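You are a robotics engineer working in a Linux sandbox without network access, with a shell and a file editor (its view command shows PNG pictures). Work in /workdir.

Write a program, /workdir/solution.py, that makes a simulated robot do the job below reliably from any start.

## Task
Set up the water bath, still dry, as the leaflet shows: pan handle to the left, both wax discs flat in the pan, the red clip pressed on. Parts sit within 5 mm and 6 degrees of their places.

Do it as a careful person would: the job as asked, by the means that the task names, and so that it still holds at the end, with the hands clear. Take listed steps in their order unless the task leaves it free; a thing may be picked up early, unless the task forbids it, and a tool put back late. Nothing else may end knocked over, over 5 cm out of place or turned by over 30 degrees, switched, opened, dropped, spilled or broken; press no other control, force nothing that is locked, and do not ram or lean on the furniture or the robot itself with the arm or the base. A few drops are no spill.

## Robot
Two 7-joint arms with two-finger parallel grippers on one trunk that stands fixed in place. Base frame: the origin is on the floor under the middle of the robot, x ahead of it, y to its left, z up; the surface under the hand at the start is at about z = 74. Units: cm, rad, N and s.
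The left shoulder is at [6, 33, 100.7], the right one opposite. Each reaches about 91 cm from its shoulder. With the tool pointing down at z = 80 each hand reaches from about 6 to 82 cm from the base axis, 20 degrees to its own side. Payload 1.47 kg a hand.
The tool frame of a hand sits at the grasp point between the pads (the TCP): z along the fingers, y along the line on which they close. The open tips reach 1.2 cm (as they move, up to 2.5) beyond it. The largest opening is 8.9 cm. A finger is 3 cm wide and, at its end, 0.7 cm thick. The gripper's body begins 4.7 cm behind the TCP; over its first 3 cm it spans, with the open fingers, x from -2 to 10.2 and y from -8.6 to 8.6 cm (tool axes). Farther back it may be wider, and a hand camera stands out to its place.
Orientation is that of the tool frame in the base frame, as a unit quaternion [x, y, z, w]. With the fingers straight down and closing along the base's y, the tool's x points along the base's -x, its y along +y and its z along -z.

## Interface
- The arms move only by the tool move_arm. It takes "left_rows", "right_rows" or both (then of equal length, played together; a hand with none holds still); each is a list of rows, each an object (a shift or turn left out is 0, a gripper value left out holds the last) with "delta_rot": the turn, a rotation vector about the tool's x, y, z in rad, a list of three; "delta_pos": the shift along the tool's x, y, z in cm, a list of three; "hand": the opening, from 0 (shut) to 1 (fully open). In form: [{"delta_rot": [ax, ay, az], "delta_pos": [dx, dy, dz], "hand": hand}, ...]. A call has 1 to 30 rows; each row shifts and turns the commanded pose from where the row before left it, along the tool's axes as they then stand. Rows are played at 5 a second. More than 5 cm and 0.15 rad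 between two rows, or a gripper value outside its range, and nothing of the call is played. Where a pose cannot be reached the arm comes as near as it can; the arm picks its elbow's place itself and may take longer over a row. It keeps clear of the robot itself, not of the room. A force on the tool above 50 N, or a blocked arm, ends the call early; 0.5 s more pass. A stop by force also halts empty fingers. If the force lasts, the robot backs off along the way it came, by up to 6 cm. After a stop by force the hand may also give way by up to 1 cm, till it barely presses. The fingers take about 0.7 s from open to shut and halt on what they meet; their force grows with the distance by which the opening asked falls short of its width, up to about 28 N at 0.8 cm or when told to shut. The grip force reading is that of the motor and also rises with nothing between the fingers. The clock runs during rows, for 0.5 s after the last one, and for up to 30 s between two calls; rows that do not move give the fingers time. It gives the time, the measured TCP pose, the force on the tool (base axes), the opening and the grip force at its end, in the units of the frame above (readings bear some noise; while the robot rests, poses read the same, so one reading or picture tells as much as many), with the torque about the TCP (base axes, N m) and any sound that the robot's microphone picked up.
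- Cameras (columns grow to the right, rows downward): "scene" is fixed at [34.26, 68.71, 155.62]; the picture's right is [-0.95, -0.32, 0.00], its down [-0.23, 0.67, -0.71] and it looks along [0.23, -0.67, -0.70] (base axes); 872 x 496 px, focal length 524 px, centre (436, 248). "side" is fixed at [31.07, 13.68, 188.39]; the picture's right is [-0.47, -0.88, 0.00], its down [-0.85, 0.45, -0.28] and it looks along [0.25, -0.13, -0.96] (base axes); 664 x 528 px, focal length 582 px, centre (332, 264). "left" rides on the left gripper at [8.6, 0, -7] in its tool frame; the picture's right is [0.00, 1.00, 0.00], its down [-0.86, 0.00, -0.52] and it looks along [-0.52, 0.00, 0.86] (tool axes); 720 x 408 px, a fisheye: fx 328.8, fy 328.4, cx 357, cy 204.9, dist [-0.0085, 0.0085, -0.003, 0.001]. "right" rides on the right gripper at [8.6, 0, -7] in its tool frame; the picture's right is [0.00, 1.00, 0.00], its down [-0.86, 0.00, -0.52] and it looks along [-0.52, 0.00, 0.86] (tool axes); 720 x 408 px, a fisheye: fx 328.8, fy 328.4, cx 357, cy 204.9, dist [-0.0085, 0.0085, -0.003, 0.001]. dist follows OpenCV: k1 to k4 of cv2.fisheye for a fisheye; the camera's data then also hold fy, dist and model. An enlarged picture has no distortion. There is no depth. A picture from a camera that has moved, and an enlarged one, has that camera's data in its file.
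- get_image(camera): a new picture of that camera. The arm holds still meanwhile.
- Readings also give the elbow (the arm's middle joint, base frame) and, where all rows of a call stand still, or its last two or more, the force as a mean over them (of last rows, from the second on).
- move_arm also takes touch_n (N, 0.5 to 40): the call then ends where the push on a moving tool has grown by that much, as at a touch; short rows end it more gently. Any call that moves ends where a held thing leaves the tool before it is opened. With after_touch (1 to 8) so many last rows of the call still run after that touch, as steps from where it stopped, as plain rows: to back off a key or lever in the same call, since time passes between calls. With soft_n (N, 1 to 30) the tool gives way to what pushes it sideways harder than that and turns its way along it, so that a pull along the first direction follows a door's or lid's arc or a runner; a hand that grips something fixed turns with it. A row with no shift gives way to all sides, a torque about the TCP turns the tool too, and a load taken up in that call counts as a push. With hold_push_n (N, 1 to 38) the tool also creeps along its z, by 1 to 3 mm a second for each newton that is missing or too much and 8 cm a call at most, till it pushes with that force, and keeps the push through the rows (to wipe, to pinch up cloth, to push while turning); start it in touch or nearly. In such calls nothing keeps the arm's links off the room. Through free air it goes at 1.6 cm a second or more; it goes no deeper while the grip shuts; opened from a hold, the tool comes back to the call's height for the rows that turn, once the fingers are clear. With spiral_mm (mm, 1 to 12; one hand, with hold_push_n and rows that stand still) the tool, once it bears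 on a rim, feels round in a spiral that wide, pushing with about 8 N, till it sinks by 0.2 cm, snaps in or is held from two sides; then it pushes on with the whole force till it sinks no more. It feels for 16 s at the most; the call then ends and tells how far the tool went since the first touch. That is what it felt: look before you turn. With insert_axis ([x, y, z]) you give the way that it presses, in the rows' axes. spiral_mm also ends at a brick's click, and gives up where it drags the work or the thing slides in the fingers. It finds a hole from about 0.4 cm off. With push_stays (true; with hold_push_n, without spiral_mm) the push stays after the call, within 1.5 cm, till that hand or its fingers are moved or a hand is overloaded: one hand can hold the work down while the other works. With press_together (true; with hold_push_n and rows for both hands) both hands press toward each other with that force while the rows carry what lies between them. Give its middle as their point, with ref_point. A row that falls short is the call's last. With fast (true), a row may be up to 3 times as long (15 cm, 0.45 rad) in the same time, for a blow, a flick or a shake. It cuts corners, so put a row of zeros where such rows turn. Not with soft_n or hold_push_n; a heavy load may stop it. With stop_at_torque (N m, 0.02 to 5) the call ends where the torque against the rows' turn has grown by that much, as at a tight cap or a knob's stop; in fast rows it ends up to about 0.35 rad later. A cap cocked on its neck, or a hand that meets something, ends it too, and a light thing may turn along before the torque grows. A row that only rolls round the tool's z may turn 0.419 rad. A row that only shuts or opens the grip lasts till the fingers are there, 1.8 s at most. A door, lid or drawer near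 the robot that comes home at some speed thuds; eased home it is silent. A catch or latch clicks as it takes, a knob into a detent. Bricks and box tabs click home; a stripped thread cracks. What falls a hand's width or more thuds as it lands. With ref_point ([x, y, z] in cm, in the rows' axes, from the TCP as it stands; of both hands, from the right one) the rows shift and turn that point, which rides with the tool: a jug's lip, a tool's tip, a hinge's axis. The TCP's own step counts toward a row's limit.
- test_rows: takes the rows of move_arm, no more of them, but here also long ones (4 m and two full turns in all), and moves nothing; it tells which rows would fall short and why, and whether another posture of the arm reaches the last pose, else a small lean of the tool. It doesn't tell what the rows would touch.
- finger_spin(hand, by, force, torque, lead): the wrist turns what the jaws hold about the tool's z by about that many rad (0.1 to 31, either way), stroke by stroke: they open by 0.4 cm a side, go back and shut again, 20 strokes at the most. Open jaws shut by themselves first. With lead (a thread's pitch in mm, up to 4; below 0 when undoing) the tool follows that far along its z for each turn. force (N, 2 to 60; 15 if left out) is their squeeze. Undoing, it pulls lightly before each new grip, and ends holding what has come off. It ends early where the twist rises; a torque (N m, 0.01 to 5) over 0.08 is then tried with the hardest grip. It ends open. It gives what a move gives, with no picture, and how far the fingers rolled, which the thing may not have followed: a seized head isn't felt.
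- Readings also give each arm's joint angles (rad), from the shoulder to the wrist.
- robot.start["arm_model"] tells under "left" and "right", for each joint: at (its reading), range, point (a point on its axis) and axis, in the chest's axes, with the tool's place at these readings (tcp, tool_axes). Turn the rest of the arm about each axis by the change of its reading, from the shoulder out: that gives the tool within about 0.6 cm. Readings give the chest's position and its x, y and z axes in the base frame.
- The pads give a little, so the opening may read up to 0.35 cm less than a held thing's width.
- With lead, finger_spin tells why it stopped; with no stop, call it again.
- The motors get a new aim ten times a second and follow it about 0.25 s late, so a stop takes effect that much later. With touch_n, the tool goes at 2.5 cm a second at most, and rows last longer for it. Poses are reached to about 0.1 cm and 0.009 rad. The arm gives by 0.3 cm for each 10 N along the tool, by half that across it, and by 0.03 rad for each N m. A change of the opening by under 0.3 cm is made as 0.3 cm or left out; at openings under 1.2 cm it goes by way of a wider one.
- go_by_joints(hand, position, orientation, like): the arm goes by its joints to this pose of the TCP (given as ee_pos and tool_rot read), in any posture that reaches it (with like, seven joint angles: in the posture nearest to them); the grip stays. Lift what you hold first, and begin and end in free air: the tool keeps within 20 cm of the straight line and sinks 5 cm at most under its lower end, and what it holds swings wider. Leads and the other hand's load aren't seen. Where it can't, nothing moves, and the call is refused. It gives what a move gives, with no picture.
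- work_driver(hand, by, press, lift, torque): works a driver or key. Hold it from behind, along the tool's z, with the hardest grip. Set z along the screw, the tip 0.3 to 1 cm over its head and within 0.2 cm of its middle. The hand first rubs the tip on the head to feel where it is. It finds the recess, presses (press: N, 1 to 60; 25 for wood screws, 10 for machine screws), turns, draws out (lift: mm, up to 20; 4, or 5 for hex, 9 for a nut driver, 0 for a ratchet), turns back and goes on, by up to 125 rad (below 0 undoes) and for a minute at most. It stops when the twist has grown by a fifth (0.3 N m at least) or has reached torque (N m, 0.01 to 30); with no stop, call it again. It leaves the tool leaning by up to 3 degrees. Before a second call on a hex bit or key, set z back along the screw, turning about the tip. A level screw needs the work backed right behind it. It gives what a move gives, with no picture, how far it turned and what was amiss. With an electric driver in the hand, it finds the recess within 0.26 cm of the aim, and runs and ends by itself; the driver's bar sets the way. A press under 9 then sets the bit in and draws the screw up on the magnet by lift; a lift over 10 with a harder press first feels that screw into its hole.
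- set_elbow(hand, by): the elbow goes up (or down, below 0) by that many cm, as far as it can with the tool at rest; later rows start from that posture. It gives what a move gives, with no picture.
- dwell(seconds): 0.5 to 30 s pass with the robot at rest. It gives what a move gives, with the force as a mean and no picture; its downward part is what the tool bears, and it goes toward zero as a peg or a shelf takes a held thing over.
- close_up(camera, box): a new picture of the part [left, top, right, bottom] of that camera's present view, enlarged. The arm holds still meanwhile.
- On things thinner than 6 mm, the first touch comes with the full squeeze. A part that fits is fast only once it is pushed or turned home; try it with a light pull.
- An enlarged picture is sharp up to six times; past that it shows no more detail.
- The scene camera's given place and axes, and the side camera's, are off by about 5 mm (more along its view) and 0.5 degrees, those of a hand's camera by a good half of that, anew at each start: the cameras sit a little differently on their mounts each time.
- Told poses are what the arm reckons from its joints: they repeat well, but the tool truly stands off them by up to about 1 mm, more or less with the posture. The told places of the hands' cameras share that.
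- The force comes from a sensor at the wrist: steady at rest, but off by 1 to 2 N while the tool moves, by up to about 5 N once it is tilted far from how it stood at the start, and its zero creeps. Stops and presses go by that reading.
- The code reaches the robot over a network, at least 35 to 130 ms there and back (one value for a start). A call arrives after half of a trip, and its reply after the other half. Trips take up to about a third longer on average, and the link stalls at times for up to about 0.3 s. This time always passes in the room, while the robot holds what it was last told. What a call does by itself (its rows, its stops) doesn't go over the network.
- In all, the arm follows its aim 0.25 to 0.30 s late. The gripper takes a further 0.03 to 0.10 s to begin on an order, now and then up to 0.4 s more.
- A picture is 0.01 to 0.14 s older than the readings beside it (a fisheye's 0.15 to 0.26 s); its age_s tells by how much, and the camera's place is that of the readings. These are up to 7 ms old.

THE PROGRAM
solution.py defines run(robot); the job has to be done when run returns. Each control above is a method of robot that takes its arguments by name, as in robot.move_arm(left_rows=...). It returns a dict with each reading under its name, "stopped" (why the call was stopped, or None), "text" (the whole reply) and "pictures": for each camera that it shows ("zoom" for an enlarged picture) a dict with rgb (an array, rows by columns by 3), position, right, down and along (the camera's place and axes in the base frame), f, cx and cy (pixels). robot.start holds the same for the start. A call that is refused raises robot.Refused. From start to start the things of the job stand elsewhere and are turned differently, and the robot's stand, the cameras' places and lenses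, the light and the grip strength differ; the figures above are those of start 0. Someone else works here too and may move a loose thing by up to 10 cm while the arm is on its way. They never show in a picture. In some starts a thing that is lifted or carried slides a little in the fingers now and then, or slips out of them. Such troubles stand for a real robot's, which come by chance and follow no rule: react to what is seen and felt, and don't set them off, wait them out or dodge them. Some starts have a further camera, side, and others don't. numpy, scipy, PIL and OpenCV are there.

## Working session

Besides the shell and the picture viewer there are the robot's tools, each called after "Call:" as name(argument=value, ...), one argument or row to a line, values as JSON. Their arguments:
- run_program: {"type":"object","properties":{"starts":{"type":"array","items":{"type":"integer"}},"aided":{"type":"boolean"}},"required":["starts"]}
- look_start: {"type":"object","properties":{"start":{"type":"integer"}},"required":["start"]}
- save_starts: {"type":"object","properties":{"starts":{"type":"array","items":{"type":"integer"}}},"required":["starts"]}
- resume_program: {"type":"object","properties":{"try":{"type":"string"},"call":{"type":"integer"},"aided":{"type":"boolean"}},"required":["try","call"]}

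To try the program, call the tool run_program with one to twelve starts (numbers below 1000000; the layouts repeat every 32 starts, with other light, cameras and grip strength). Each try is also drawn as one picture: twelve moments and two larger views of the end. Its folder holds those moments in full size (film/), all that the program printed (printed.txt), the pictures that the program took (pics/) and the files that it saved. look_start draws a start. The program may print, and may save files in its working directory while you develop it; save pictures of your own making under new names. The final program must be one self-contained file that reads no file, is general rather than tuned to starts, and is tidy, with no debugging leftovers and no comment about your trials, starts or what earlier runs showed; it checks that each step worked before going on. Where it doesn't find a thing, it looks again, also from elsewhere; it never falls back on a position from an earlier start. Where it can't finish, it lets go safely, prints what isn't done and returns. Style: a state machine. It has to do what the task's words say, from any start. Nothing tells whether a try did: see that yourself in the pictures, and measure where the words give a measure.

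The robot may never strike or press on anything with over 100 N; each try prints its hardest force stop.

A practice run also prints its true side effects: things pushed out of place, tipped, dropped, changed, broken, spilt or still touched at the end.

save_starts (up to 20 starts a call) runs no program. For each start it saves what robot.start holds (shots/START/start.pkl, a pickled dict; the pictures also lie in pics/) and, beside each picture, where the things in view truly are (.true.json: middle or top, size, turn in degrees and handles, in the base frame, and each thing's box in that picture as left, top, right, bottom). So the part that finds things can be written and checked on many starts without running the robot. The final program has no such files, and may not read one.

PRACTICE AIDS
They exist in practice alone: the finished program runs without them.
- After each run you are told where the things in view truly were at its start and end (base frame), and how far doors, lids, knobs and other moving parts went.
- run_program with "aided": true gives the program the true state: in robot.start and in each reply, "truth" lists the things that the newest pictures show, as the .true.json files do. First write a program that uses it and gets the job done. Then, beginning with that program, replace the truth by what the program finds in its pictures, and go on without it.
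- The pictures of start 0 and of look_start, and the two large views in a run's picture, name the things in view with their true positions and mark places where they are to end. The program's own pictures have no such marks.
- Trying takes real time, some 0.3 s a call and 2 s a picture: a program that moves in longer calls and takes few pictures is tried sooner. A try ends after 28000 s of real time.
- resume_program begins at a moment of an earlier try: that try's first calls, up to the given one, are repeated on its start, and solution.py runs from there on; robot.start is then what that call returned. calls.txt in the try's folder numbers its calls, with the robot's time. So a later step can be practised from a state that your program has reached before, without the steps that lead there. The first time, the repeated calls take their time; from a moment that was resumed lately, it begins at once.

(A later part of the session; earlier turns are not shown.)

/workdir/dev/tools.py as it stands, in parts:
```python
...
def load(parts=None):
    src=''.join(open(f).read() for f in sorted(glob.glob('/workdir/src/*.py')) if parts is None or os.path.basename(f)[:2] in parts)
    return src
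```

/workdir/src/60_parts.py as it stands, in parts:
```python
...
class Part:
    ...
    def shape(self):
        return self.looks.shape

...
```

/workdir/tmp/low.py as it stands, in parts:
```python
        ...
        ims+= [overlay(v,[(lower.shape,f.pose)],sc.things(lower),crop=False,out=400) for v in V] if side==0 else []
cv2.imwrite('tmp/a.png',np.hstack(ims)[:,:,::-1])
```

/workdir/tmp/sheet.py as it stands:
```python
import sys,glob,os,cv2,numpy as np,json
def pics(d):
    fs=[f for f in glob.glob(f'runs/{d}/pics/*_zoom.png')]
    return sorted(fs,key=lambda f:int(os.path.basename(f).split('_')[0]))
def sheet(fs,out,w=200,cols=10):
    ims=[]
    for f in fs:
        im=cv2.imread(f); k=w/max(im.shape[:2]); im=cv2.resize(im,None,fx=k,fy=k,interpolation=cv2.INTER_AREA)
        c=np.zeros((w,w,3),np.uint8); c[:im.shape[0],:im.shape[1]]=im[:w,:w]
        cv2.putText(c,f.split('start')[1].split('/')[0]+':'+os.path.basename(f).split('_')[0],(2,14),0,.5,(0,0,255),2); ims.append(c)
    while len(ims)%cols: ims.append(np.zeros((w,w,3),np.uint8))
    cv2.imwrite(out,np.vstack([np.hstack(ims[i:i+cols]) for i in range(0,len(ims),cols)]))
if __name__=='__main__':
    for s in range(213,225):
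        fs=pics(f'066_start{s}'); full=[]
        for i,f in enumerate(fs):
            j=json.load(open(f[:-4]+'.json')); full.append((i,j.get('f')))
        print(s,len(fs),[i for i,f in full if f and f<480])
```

Call:
run_program(
  starts=[245,246,247,248,249,250,251,252,253,254,255,256],
)

```text
start 245: the program ran to its end; ended at 1023 s after 551 calls; force stops 0; side effects: none; picture: runs/077_start245/film.png
truly, at the start (base frame, cm): enamel pot middle [69.5, 36.5, 78.3], turned 0.0 degrees; trivet middle [47.0, 29.6, 76.1], turned -93.0 degrees; steam collar middle [71.0, -27.7, 76.7], turned 12.0 degrees; melting pan middle [51.6, -18.3, 80.4], turned -116.0 degrees; wax disc middle [48.7, 16.9, 76.1], turned 95.0 degrees; wax disc middle [63.0, 22.5, 76.1], turned -90.0 degrees; dial thermometer middle [75.3, 16.8, 77.2], turned -98.0 degrees; thermometer clip middle [56.7, -3.5, 76.4], turned -122.0 degrees; wax warmer middle [62.4, 8.0, 78.2], turned -90.0 degrees; yellow work board middle [62.0, 8.0, 76.9], turned -90.0 degrees
truly, at the end (base frame, cm): enamel pot middle [63.2, 7.9, 84.1], turned -90.0 degrees; trivet middle [63.1, 6.5, 82.3], turned -90.0 degrees; steam collar middle [63.1, 8.0, 87.8], turned -90.0 degrees; melting pan middle [63.1, 12.8, 88.2], turned -90.0 degrees; wax disc middle [63.0, 7.9, 84.3], turned 101.0 degrees; wax disc middle [63.0, 8.0, 85.9], turned 178.0 degrees; dial thermometer middle [63.1, 5.1, 91.7], turned -47.0 degrees; thermometer clip middle [63.1, 4.2, 92.8], turned -90.0 degrees
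pick: the collar is not seen in the fingers
The water bath is set up.

start 246: the program ran to its end; ended at 903 s after 506 calls; force stops 0; side effects: none; picture: runs/077_start246/film.png
truly, at the start (base frame, cm): enamel pot middle [71.8, 33.8, 78.3], turned -79.0 degrees; trivet middle [51.4, 28.2, 76.2], turned 9.0 degrees; steam collar middle [74.1, -36.4, 76.7], turned 97.0 degrees; melting pan middle [56.7, -36.8, 80.4], turned 99.0 degrees; wax disc middle [54.1, 4.3, 76.1], turned 139.0 degrees; wax disc middle [68.0, 12.5, 76.1], turned -90.0 degrees; dial thermometer middle [79.4, -7.5, 77.2], turned 146.0 degrees; thermometer clip middle [70.1, -14.2, 76.4], turned 0.0 degrees; wax warmer middle [67.4, -2.0, 78.2], turned -90.0 degrees
truly, at the end (base frame, cm): enamel pot middle [68.2, -1.9, 84.1], turned -90.0 degrees; trivet middle [68.1, -3.3, 82.3], turned -90.0 degrees; steam collar middle [68.1, -2.0, 87.8], turned 90.0 degrees; melting pan middle [68.2, 2.8, 88.2], turned -92.0 degrees; wax disc middle [68.1, -2.1, 84.3], turned 141.0 degrees; wax disc middle [68.0, -2.1, 85.9], turned 158.0 degrees; dial thermometer middle [68.1, -4.9, 91.7], turned 164.0 degrees; thermometer clip middle [68.0, -5.7, 92.8], turned -94.0 degrees
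The water bath is set up.

start 247: the program ran to its end; ended at 1187 s after 603 calls; force stops 0; side effects: none; picture: runs/077_start247/film.png
truly, at the start (base frame, cm): enamel pot middle [69.5, 26.5, 78.3], turned 0.0 degrees; trivet middle [52.8, 36.0, 76.1], turned 162.0 degrees; steam collar middle [71.9, -35.1, 76.7], turned 92.0 degrees; melting pan middle [50.0, -39.0, 80.4], turned 28.0 degrees; wax disc middle [51.5, 10.7, 76.1], turned -81.0 degrees; wax disc middle [62.0, 11.8, 76.1], turned -96.0 degrees; dial thermometer middle [75.4, -2.8, 77.2], turned -150.0 degrees; thermometer clip middle [58.3, -14.8, 76.4], turned 38.0 degrees; wax warmer middle [62.4, -2.0, 78.2], turned -90.0 degrees; yellow work board middle [62.0, -2.0, 76.9], turned -90.0 degrees
truly, at the end (base frame, cm): enamel pot middle [63.1, -1.9, 84.1], turned -90.0 degrees; trivet middle [64.3, -1.2, 82.3], turned 30.0 degrees; steam collar middle [63.0, -2.0, 87.8], turned 90.0 degrees; melting pan middle [63.1, 2.9, 88.2], turned -90.0 degrees; wax disc middle [63.2, -1.9, 84.3], turned 89.0 degrees; wax disc middle [63.1, -1.9, 85.9], turned 54.0 degrees; dial thermometer middle [63.2, -4.7, 91.7], turned -143.0 degrees; thermometer clip middle [63.1, -5.6, 92.8], turned -91.0 degrees
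pick: the upper wax disc is not where it was
pick: the right arm stopped in row 7 (right hand): the held thing left the tool; the commanded pose is now the measured one
The water bath is set up.

start 248: the program ran to its end; ended at 985 s after 520 calls; force stops 0; side effects: none; picture: runs/077_start248/film.png
truly, at the start (base frame, cm): enamel pot middle [72.6, 45.0, 78.3], turned -139.0 degrees; trivet middle [47.2, 35.0, 76.1], turned 54.0 degrees; steam collar middle [70.7, -29.5, 76.7], turned 82.0 degrees; melting pan middle [52.2, -18.8, 80.4], turned -118.0 degrees; wax disc middle [51.9, 22.4, 76.1], turned 73.0 degrees; wax disc middle [68.6, 21.9, 76.1], turned -78.0 degrees; dial thermometer middle [49.3, -4.5, 77.2], turned -14.0 degrees; thermometer clip middle [67.4, -6.5, 76.4], turned 96.0 degrees; wax warmer middle [62.4, 8.0, 78.2], turned -90.0 degrees; yellow work board middle [62.0, 8.0, 76.9], turned -90.0 degrees
truly, at the end (base frame, cm): enamel pot middle [63.1, 7.8, 84.1], turned -89.0 degrees; trivet middle [64.3, 8.5, 82.3], turned 30.0 degrees; steam collar middle [63.0, 7.9, 87.8], turned 90.0 degrees; melting pan middle [63.0, 12.8, 88.2], turned -90.0 degrees; wax disc middle [63.0, 7.9, 84.3], turned -90.0 degrees; wax disc middle [63.0, 7.9, 85.9], turned 179.0 degrees; dial thermometer middle [63.0, 5.0, 91.7], turned -33.0 degrees; thermometer clip middle [63.0, 4.2, 92.8], turned -89.0 degrees
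pick: the upper wax disc is not where it was
The water bath is set up.

start 249: the program ran to its end; ended at 1230 s after 626 calls; force stops 0; side effects: none; picture: runs/077_start249/film.png
truly, at the start (base frame, cm): enamel pot middle [74.5, 21.5, 78.3], turned 0.0 degrees; trivet middle [57.4, 29.8, 76.1], turned 27.0 degrees; steam collar middle [77.2, -39.3, 76.7], turned 92.0 degrees; melting pan middle [57.5, -32.2, 80.4], turned -90.0 degrees; wax disc middle [51.8, 4.0, 76.1], turned 118.0 degrees; wax disc middle [62.5, 16.1, 76.1], turned -77.0 degrees; dial thermometer middle [75.6, 4.6, 77.2], turned -65.0 degrees; thermometer clip middle [61.1, -19.2, 76.4], turned 59.0 degrees; wax warmer middle [67.4, -7.0, 78.2], turned -90.0 degrees; yellow work board middle [67.0, -7.0, 76.9], turned -90.0 degrees
truly, at the end (base frame, cm): enamel pot middle [68.2, -6.7, 84.1], turned -89.0 degrees; trivet middle [68.2, -8.1, 82.3], turned -90.0 degrees; steam collar middle [68.1, -6.8, 87.8], turned 90.0 degrees; melting pan middle [68.1, -1.8, 88.2], turned -90.0 degrees; wax disc middle [68.0, -6.6, 84.3], turned -132.0 degrees; wax disc middle [68.0, -6.7, 85.9], turned -158.0 degrees; dial thermometer middle [68.2, -9.5, 91.7], turned -20.0 degrees; thermometer clip middle [68.1, -10.4, 92.8], turned -91.0 degrees
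pick: the collar is not where it was
carry: the right arm stopped in row 5 (right hand): the held thing left the tool; the commanded pose is now the measured one
The water bath is set up.

start 250: the program ran to its end; ended at 908 s after 485 calls; force stops 0; side effects: none; picture: runs/077_start250/film.png
truly, at the start (base frame, cm): enamel pot middle [74.6, 30.0, 78.3], turned 17.0 degrees; trivet middle [55.3, 35.9, 76.1], turned -53.0 degrees; steam collar middle [78.1, -34.9, 76.7], turned 77.0 degrees; melting pan middle [53.6, -39.0, 80.4], turned 40.0 degrees; wax disc middle [49.8, 13.0, 75.7], turned -56.0 degrees; wax disc middle [64.8, 13.2, 76.1], turned -86.0 degrees; dial thermometer middle [55.2, -13.8, 77.2], turned 81.0 degrees; thermometer clip middle [70.8, -14.9, 76.4], turned 91.0 degrees
truly, at the end (base frame, cm): enamel pot middle [68.0, -2.0, 84.1], turned -91.0 degrees; trivet middle [66.9, -1.4, 82.3], turned 150.0 degrees; steam collar middle [68.0, -2.0, 87.8], turned 90.0 degrees; melting pan middle [68.1, 2.9, 88.2], turned -90.0 degrees; wax disc middle [68.1, -2.0, 85.9], turned 152.0 degrees; wax disc middle [68.1, -2.1, 84.3], turned 157.0 degrees; dial thermometer middle [68.2, -4.8, 91.7], turned 3.0 degrees; thermometer clip middle [68.1, -5.7, 92.8], turned -90.0 degrees
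The water bath is set up.

start 251: the program ran to its end; ended at 987 s after 563 calls; force stops 0; side effects: none; picture: runs/077_start251/film.png
truly, at the start (base frame, cm): enamel pot middle [74.3, 35.8, 78.3], turned 179.0 degrees; trivet middle [55.7, 35.6, 76.1], turned -141.0 degrees; steam collar middle [71.6, -25.0, 76.7], turned -88.0 degrees; melting pan middle [57.5, -22.2, 80.4], turned -90.0 degrees; wax disc middle [57.9, 21.1, 76.1], turned -48.0 degrees; wax disc middle [75.5, 16.1, 76.1], turned 76.0 degrees; dial thermometer middle [52.2, 5.5, 75.9], turned -68.0 degrees; thermometer clip middle [68.2, -14.2, 76.4], turned -11.0 degrees
truly, at the end (base frame, cm): enamel pot middle [68.1, 3.1, 84.1], turned 90.0 degrees; trivet middle [68.1, 1.8, 82.3], turned -90.0 degrees; steam collar middle [68.1, 3.0, 87.8], turned -90.0 degrees; melting pan middle [68.1, 7.8, 88.2], turned -90.0 degrees; wax disc middle [68.1, 3.0, 84.3], turned 41.0 degrees; wax disc middle [68.0, 2.9, 85.9], turned 35.0 degrees; dial thermometer middle [68.2, 0.1, 91.7], turned 14.0 degrees; thermometer clip middle [68.1, -0.7, 92.8], turned -90.0 degrees
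pick: the pot is not where it was
pick: the right arm stopped in row 7 (right hand): the held thing left the tool; the commanded pose is now the measured one
The water bath is set up.

start 252: the program ran to its end; ended at 1011 s after 564 calls; force stops 0; side effects: none; picture: runs/077_start252/film.png
truly, at the start (base frame, cm): enamel pot middle [72.1, 40.6, 78.3], turned -134.0 degrees; trivet middle [48.7, 22.8, 76.1], turned 92.0 degrees; steam collar middle [71.8, -31.6, 76.7], turned 75.0 degrees; melting pan middle [52.5, -22.2, 80.4], turned -90.0 degrees; wax disc middle [47.3, 9.0, 76.1], turned 61.0 degrees; wax disc middle [65.2, 16.6, 76.1], turned 56.0 degrees; dial thermometer middle [75.5, 10.1, 77.2], turned -125.0 degrees; thermometer clip middle [77.6, -12.3, 76.4], turned -85.0 degrees; wax warmer middle [62.4, 3.0, 78.2], turned -90.0 degrees; yellow work board middle [62.0, 3.0, 76.9], turned -90.0 degrees
truly, at the end (base frame, cm): enamel pot middle [62.9, 3.1, 84.1], turned -90.0 degrees; trivet middle [61.7, 3.7, 82.3], turned 150.0 degrees; steam collar middle [62.9, 3.1, 87.8], turned 90.0 degrees; melting pan middle [63.0, 7.9, 88.2], turned -90.0 degrees; wax disc middle [63.2, 3.1, 84.3], turned -157.0 degrees; wax disc middle [63.0, 3.2, 85.9], turned -63.0 degrees; dial thermometer middle [63.1, 0.2, 91.7], turned -50.0 degrees; thermometer clip middle [63.1, -0.6, 92.8], turned -90.0 degrees
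carry: the collar sits badly in the fingers
The water bath is set up.

start 253: the program ran to its end; ended at 885 s after 490 calls; force stops 0; side effects: none; picture: runs/077_start253/film.png
truly, at the start (base frame, cm): enamel pot middle [71.9, 34.5, 78.3], turned 95.0 degrees; trivet middle [47.9, 30.9, 76.1], turned 66.0 degrees; steam collar middle [69.0, -25.5, 76.7], turned -90.0 degrees; melting pan middle [49.4, -32.2, 80.4], turned -10.0 degrees; wax disc middle [47.6, 17.9, 76.1], turned -47.0 degrees; wax disc middle [68.8, 16.3, 76.1], turned 7.0 degrees; dial thermometer middle [73.1, -14.3, 77.2], turned 96.0 degrees; thermometer clip middle [62.3, -14.2, 76.4], turned -14.0 degrees; wax warmer middle [62.4, 3.0, 78.2], turned -90.0 degrees; yellow work board middle [62.0, 3.0, 76.9], turned -90.0 degrees
truly, at the end (base frame, cm): enamel pot middle [63.1, 3.1, 84.1], turned 90.0 degrees; trivet middle [63.1, 1.8, 82.3], turned -89.0 degrees; steam collar middle [63.1, 3.1, 87.8], turned -90.0 degrees; melting pan middle [63.1, 8.1, 88.2], turned -90.0 degrees; wax disc middle [62.9, 3.4, 84.3], turned -2.0 degrees; wax disc middle [63.1, 3.2, 85.9], turned 27.0 degrees; dial thermometer middle [63.1, 0.3, 91.7], turned -70.0 degrees; thermometer clip middle [63.1, -0.5, 92.8], turned -91.0 degrees
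The water bath is set up.

start 254: the program ran to its end; ended at 846 s after 448 calls; force stops 0; side effects: none; picture: runs/077_start254/film.png
truly, at the start (base frame, cm): enamel pot middle [70.8, 36.8, 78.2], turned -85.0 degrees; trivet middle [46.3, 32.2, 76.2], turned -55.0 degrees; steam collar middle [69.3, -34.8, 76.7], turned 72.0 degrees; melting pan middle [52.2, -33.5, 80.4], turned 79.0 degrees; wax disc middle [60.0, 17.6, 76.1], turned -133.0 degrees; wax disc middle [74.1, 12.4, 76.1], turned 7.0 degrees; dial thermometer middle [46.8, -11.5, 77.2], turned -175.0 degrees; thermometer clip middle [76.0, -12.1, 76.4], turned 159.0 degrees; wax warmer middle [62.4, -2.0, 78.2], turned -90.0 degrees; yellow work board middle [62.0, -2.0, 76.9], turned -90.0 degrees
truly, at the end (base frame, cm): enamel pot middle [63.1, -1.9, 84.1], turned -90.0 degrees; trivet middle [64.4, -1.2, 82.3], turned 30.0 degrees; steam collar middle [63.2, -2.0, 87.8], turned 90.0 degrees; melting pan middle [63.2, 2.9, 88.2], turned -90.0 degrees; wax disc middle [63.1, -1.9, 84.3], turned -116.0 degrees; wax disc middle [63.1, -2.0, 85.9], turned -64.0 degrees; dial thermometer middle [63.2, -4.8, 91.7], turned -146.0 degrees; thermometer clip middle [63.2, -5.7, 92.8], turned -90.0 degrees
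The water bath is set up.

start 255: the program ran to its end; ended at 902 s after 519 calls; force stops 0; side effects: none; picture: runs/077_start255/film.png
truly, at the start (base frame, cm): enamel pot middle [63.1, 35.1, 78.3], turned -92.0 degrees; trivet middle [45.0, 41.1, 75.9], turned 91.0 degrees; steam collar middle [69.7, -15.3, 76.7], turned 13.0 degrees; melting pan middle [50.4, -23.7, 80.4], turned 71.0 degrees; wax disc middle [46.7, 26.9, 76.1], turned 175.0 degrees; wax disc middle [56.3, 22.1, 76.1], turned -29.0 degrees; dial thermometer middle [76.7, 10.2, 77.2], turned -178.0 degrees; thermometer clip middle [62.0, -2.5, 76.4], turned -6.0 degrees; wax warmer middle [62.4, 8.0, 78.2], turned -90.0 degrees; yellow work board middle [62.0, 8.0, 76.9], turned -90.0 degrees
truly, at the end (base frame, cm): enamel pot middle [63.2, 7.9, 84.1], turned -90.0 degrees; trivet middle [62.0, 8.6, 82.3], turned 150.0 degrees; steam collar middle [63.2, 8.0, 87.8], turned 90.0 degrees; melting pan middle [63.0, 12.7, 88.2], turned -90.0 degrees; wax disc middle [63.2, 7.9, 84.3], turned -157.0 degrees; wax disc middle [63.2, 7.8, 85.9], turned -79.0 degrees; dial thermometer middle [63.1, 4.9, 91.7], turned -24.0 degrees; thermometer clip middle [63.1, 4.1, 92.8], turned -92.0 degrees
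The water bath is set up.

start 256: the program ran to its end; ended at 1014 s after 538 calls; force stops 0; side effects: none; picture: runs/077_start256/film.png
truly, at the start (base frame, cm): enamel pot middle [67.9, 28.0, 78.3], turned 167.0 degrees; trivet middle [50.5, 28.6, 76.1], turned 93.0 degrees; steam collar middle [71.1, -41.2, 76.7], turned -77.0 degrees; melting pan middle [53.5, -40.2, 80.4], turned -83.0 degrees; wax disc middle [49.2, 10.5, 76.1], turned -114.0 degrees; wax disc middle [62.2, 10.4, 76.1], turned 8.0 degrees; dial thermometer middle [54.1, -20.8, 77.2], turned 48.0 degrees; thermometer clip middle [62.6, -22.7, 76.4], turned -18.0 degrees; wax warmer middle [62.4, -7.0, 78.2], turned -90.0 degrees; yellow work board middle [62.0, -7.0, 76.9], turned -90.0 degrees
truly, at the end (base frame, cm): enamel pot middle [62.9, -7.0, 84.1], turned 90.0 degrees; trivet middle [61.7, -6.3, 82.3], turned 150.0 degrees; steam collar middle [62.9, -7.0, 87.8], turned -90.0 degrees; melting pan middle [63.1, -2.1, 88.2], turned -90.0 degrees; wax disc middle [63.0, -6.9, 84.3], turned 81.0 degrees; wax disc middle [63.1, -7.0, 85.9], turned 89.0 degrees; dial thermometer middle [63.1, -9.7, 91.7], turned 23.0 degrees; thermometer clip middle [63.1, -10.6, 92.8], turned -90.0 degrees
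pick: the fingers met something on their way to the clip
The water bath is set up.
```

```bash
cd /workdir && cat > tmp/chk077.py <<'E'
import numpy as np
# start: centre, pot, trivet, collar, pan, disc, disc, thermometer, clip  (x, y, turn)
R={245:((63,8),(63.2,7.9,-90),(63.1,6.5,-90),(63.1,8,-90),(63.1,12.8,-90),(63,7.9),(63,8),(63.1,5.1),(63.1,4.2,-90)),
246:((68,-2),(68.2,-1.9,-90),(68.1,-3.3,-90),(68.1,-2,90),(68.2,2.8,-92),(68.1,-2.1),(68,-2.1),(68.1,-4.9),(68,-5.7,-94)),
247:((63,-2),(63.1,-1.9,-90),(64.3,-1.2,30),(63,-2,90),(63.1,2.9,-90),(63.2,-1.9),(63.1,-1.9),(63.2,-4.7),(63.1,-5.6,-91)),
248:((63,8),(63.1,7.8,-89),(64.3,8.5,30),(63,7.9,90),(63,12.8,-90),(63,7.9),(63,7.9),(63,5),(63,4.2,-89)),
249:((68,-7),(68.2,-6.7,-89),(68.2,-8.1,-90),(68.1,-6.8,90),(68.1,-1.8,-90),(68,-6.6),(68,-6.7),(68.2,-9.5),(68.1,-10.4,-91)),
250:((68,-2),(68,-2,-91),(66.9,-1.4,150),(68,-2,90),(68.1,2.9,-90),(68.1,-2),(68.1,-2.1),(68.2,-4.8),(68.1,-5.7,-90)),
251:((68,3),(68.1,3.1,90),(68.1,1.8,-90),(68.1,3,-90),(68.1,7.8,-90),(68.1,3),(68,2.9),(68.2,.1),(68.1,-.7,-90)),
252:((63,3),(62.9,3.1,-90),(61.7,3.7,150),(62.9,3.1,90),(63,7.9,-90),(63.2,3.1),(63,3.2),(63.1,.2),(63.1,-.6,-90)),
253:((63,3),(63.1,3.1,90),(63.1,1.8,-89),(63.1,3.1,-90),(63.1,8.1,-90),(62.9,3.4),(63.1,3.2),(63.1,.3),(63.1,-.5,-91)),
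254:((63,-2),(63.1,-1.9,-90),(64.4,-1.2,30),(63.2,-2,90),(63.2,2.9,-90),(63.1,-1.9),(63.1,-2),(63.2,-4.8),(63.2,-5.7,-90)),
255:((63,8),(63.2,7.9,-90),(62,8.6,150),(63.2,8,90),(63,12.7,-90),(63.2,7.9),(63.2,7.8),(63.1,4.9),(63.1,4.1,-92)),
256:((63,-7),(62.9,-7,90),(61.7,-6.3,150),(62.9,-7,-90),(63.1,-2.1,-90),(63,-6.9),(63.1,-7),(63.1,-9.7),(63.1,-10.6,-90))}
for s,(c,*P) in R.items():
    t=np.radians(P[1][2]); offs=[(0,0),(1.45*np.cos(t),1.45*np.sin(t)),(0,0),(0,4.87),(0,0),(0,0),(0,-2.84),(0,-3.67)]
    d=[np.linalg.norm(np.subtract(p[:2],c)-o) for p,o in zip(P,offs)]
    a=[abs((p[2]+90+per/2)%per-per/2) for p,per in zip(P,(180,120,180,360,0,0,0,360)) if per]
    print(s,np.round(d,2),'worst %.2f cm %d deg'%(max(d),max(a)))
E
python3 tmp/chk077.py; ls runs/077_start247 runs/077_start247/film; grep -h -i "hardest" runs/077_*/printed.txt | head -3
python3 - <<'E'
import cv2,numpy as np,glob
im=cv2.imread('/workdir/runs/077_start247/film.png'); print(im.shape)
E
```

```text
245 [0.22 0.11 0.1  0.12 0.1  0.   0.12 0.16] worst 0.22 cm 0 deg
246 [0.22 0.18 0.1  0.21 0.14 0.1  0.12 0.03] worst 0.22 cm 4 deg
247 [0.14 0.09 0.   0.1  0.22 0.14 0.24 0.12] worst 0.24 cm 1 deg
248 [0.22 0.23 0.1  0.07 0.1  0.1  0.16 0.13] worst 0.23 cm 1 deg
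249 [0.36 0.4  0.22 0.34 0.4  0.3  0.39 0.29] worst 0.40 cm 1 deg
250 [0.   0.2  0.   0.1  0.1  0.14 0.2  0.1 ] worst 0.20 cm 1 deg
251 [0.14 0.27 0.1  0.12 0.1  0.1  0.21 0.1 ] worst 0.27 cm 0 deg
252 [0.14 0.05 0.14 0.03 0.22 0.2  0.11 0.12] worst 0.22 cm 0 deg
253 [0.14 0.26 0.14 0.25 0.41 0.22 0.17 0.2 ] worst 0.41 cm 1 deg
254 [0.14 0.16 0.2  0.2  0.14 0.1  0.2  0.2 ] worst 0.20 cm 0 deg
255 [0.22 0.28 0.2  0.17 0.22 0.28 0.28 0.25] worst 0.28 cm 2 deg
256 [0.1  0.05 0.1  0.1  0.1  0.1  0.17 0.12] worst 0.17 cm 0 deg
runs/077_start247:
calls.txt
film
film.png
pics
printed.txt
solution.py

runs/077_start247/film:
00_0s.png
01_38s.png
02_79s.png
03_157s.png
04_209s.png
05_297s.png
06_372s.png
07_519s.png
08_647s.png
09_891s.png
10_1041s.png
11_1187s.png
(1000, 1280, 3)
```

View /workdir/runs/077_start249/film.png

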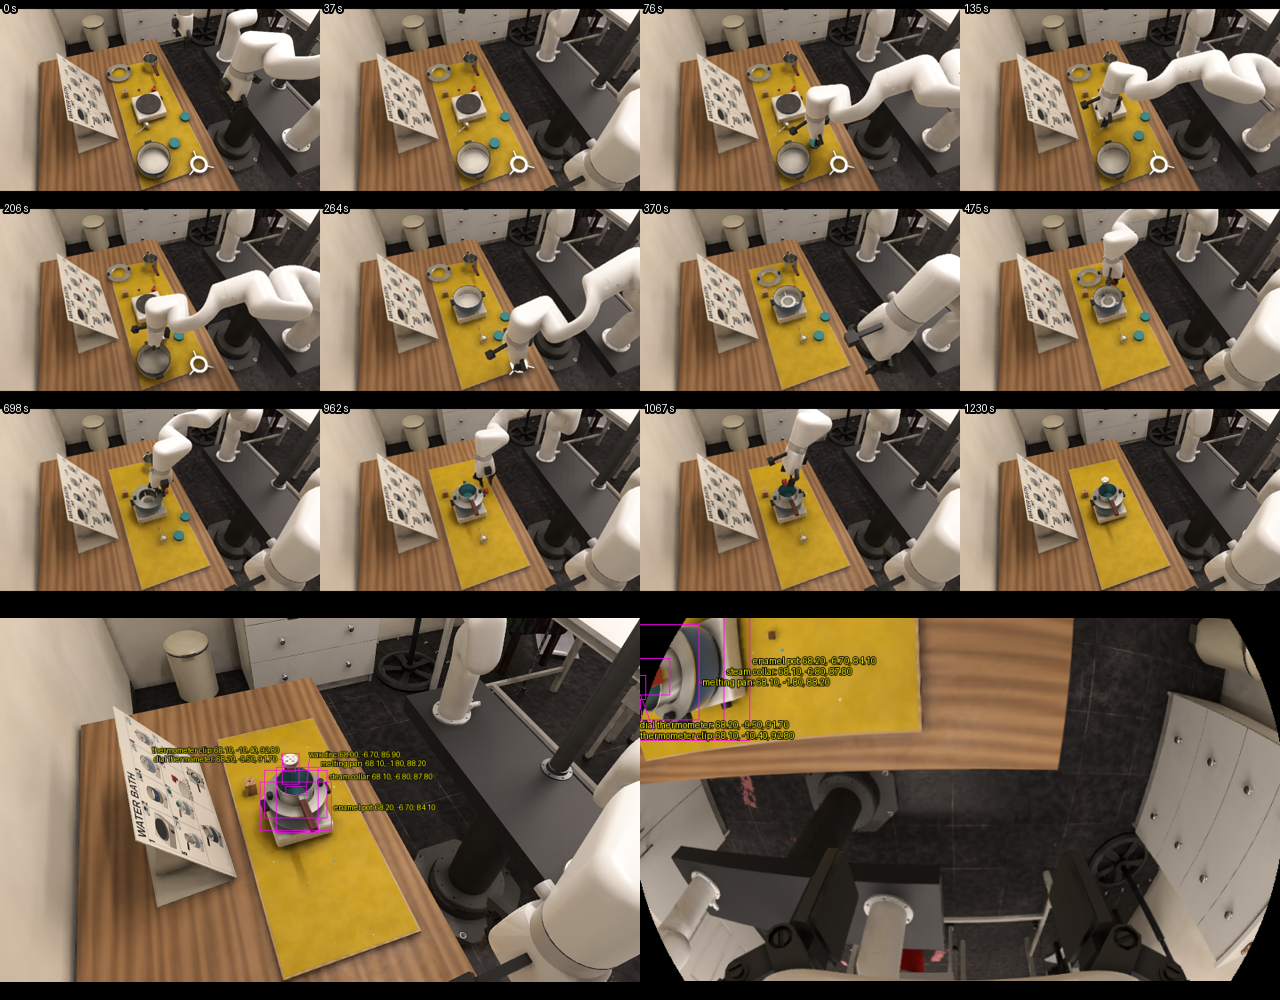

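```bash
cd /workdir && python3 - <<'E'
import sys,glob,os,cv2,numpy as np; sys.path.insert(0,'tmp')
from sheet import *
ims=[]
for s in range(245,257):
    f=pics(f'077_start{s}')
    # last close-ups: collar (2), pan (2), disc (2), thermometer (2)
    im=cv2.imread(f[-6]); k=320/max(im.shape[:2]); im=cv2.resize(im,None,fx=k,fy=k,interpolation=cv2.INTER_AREA)
    c=np.zeros((320,320,3),np.uint8); c[:im.shape[0],:im.shape[1]]=im[:320,:320]; cv2.putText(c,str(s),(4,20),0,.7,(0,0,255),2); ims.append(c)
cv2.imwrite('tmp/a.png',np.vstack([np.hstack(ims[i:i+4]) for i in (0,4,8)]))
E
for s in 245 247 249 251 252 256; do echo == $s; cat runs/077_start$s/printed.txt; done; head -5 runs/077_start247/calls.txt; grep -c . runs/077_start247/calls.txt; grep -v -E "^[0-9]+ [0-9.]+ s [a-z_]+$" runs/077_start247/calls.txt | head
```

```text
== 245
pick: the collar is not seen in the fingers
The water bath is set up.
== 247
pick: the upper wax disc is not where it was
pick: the right arm stopped in row 7 (right hand): the held thing left the tool; the commanded pose is now the measured one
The water bath is set up.
== 249
pick: the collar is not where it was
carry: the right arm stopped in row 5 (right hand): the held thing left the tool; the commanded pose is now the measured one
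The water bath is set up.
== 251
pick: the pot is not where it was
pick: the right arm stopped in row 7 (right hand): the held thing left the tool; the commanded pose is now the measured one
The water bath is set up.
== 252
carry: the collar sits badly in the fingers
The water bath is set up.
== 256
pick: the fingers met something on their way to the clip
The water bath is set up.
1 3.5 s go_by_joints
2 6.7 s go_by_joints
3 8.1 s move_arm
4 9.2 s move_arm
5 10.2 s dwell
603
```

View /workdir/tmp/a.png

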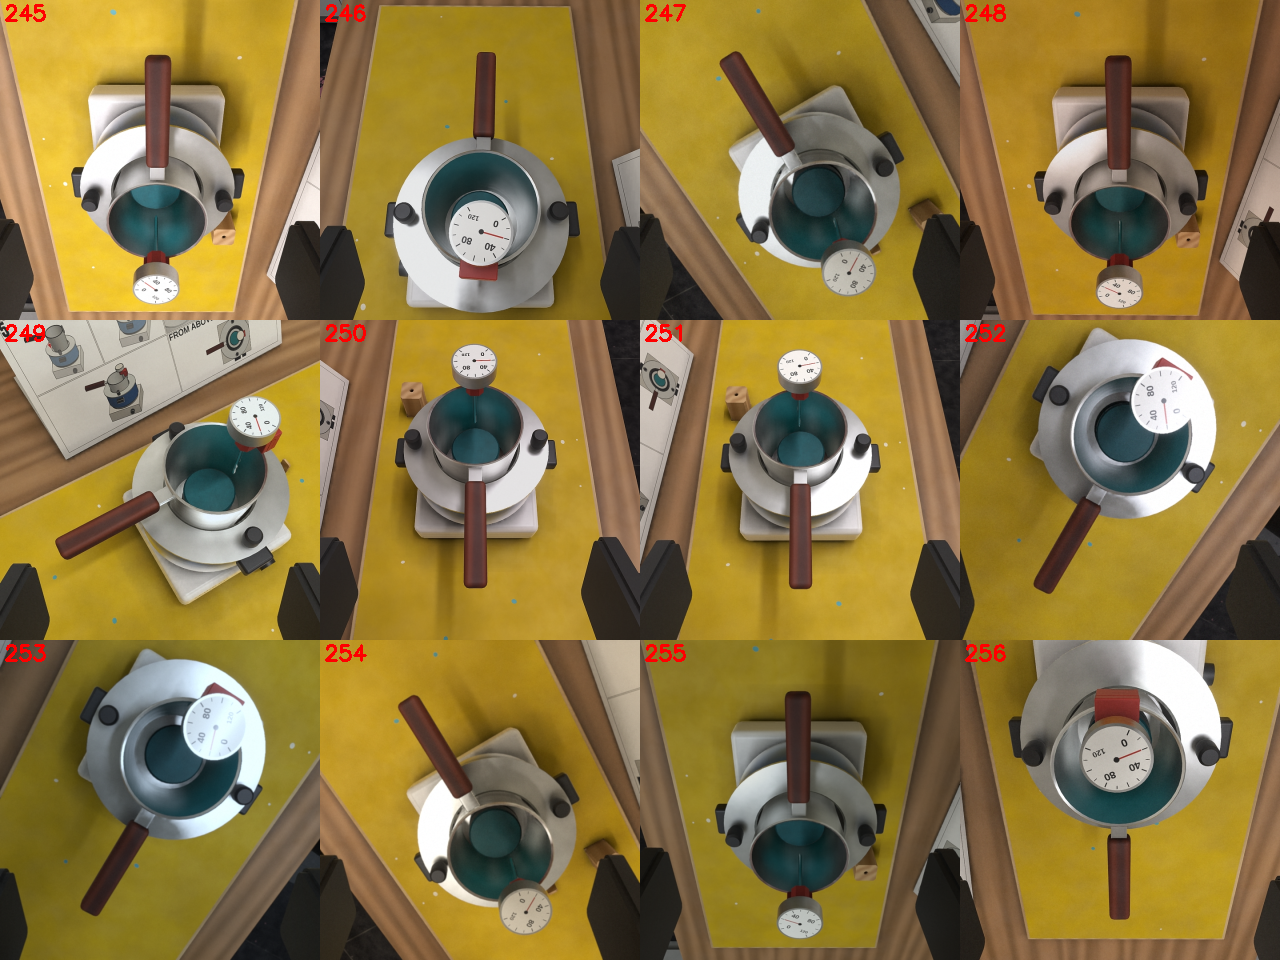

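```bash
cd /workdir && python3 - <<'E'
import sys,json; sys.path.insert(0,'tmp')
from sheet import *
rows=[]
for s in (245,247,249,251,252,256):
    fs=pics(f'077_start{s}'); J=[json.load(open(f[:-4]+'.json')) for f in fs]
    st=[i for i,j in enumerate(J) if abs(abs(j['position'][1])-40)<1.5 and j['position'][2]>120 and j['f']<480]
    st=[i for k,i in enumerate(st) if i>12 and (k==0 or i-st[k-1]>4)]
    print(s,len(fs),st)
    for i in st: rows+=fs[i-3:i+3]
sheet(rows,'tmp/a.png',w=210,cols=6)
E
```

```text
245 126 [40]
247 134 [13, 66]
249 145 [39, 57]
251 128 [17, 53]
252 130 [42]
256 123 [75]
```

View /workdir/tmp/a.png

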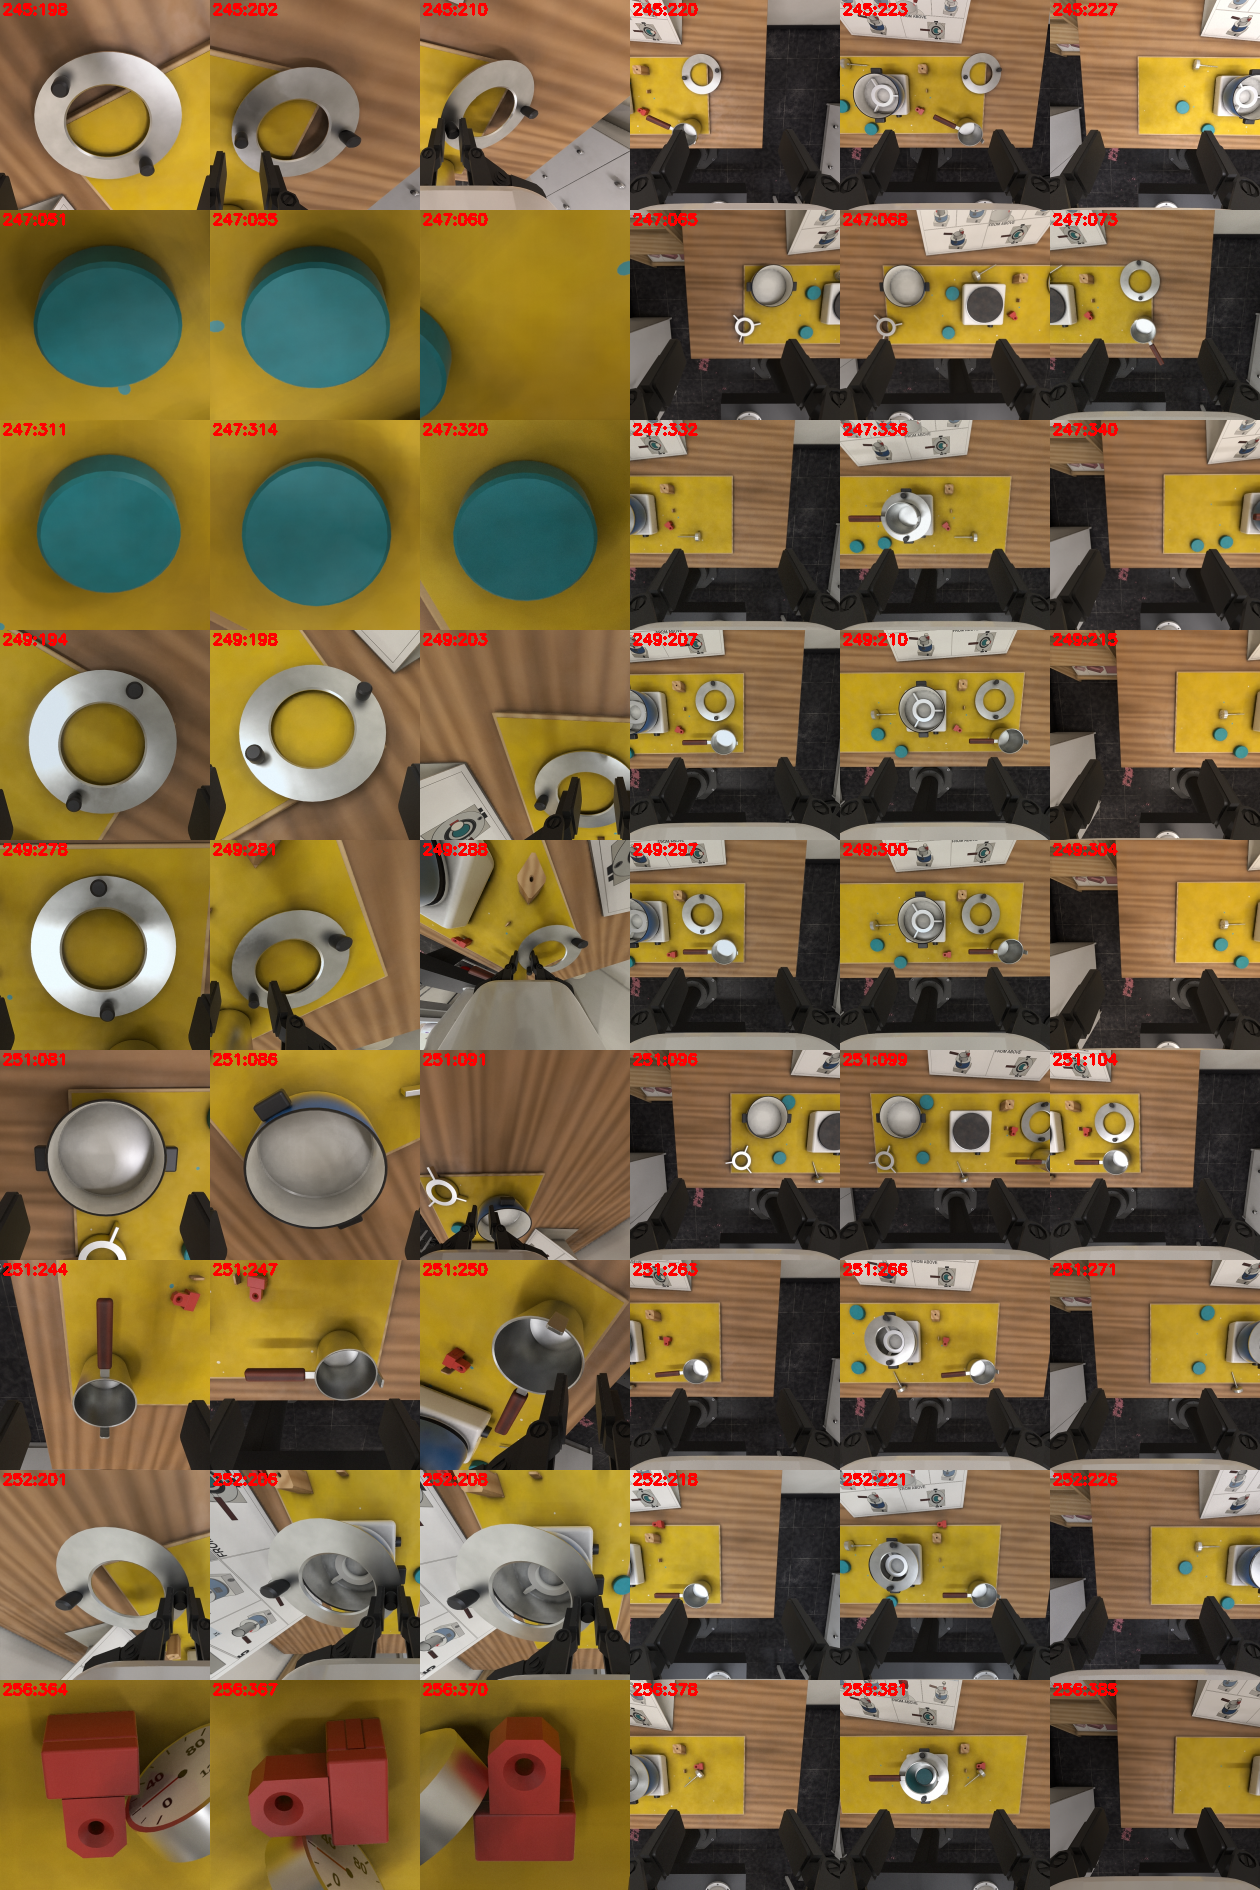

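```bash
cd /workdir && cmp solution.py tmp/final_077.py && python3 - <<'E'
import sys,json; sys.path.insert(0,'tmp')
from sheet import *
fs=pics('077_start256'); 
sel=[f for f in fs[:75] if json.load(open(f[:-4]+'.json'))['position'][1]<-8]
print(len(sel)); sheet(sel,'tmp/a.png',w=200,cols=7)
E
```

```text
39
```

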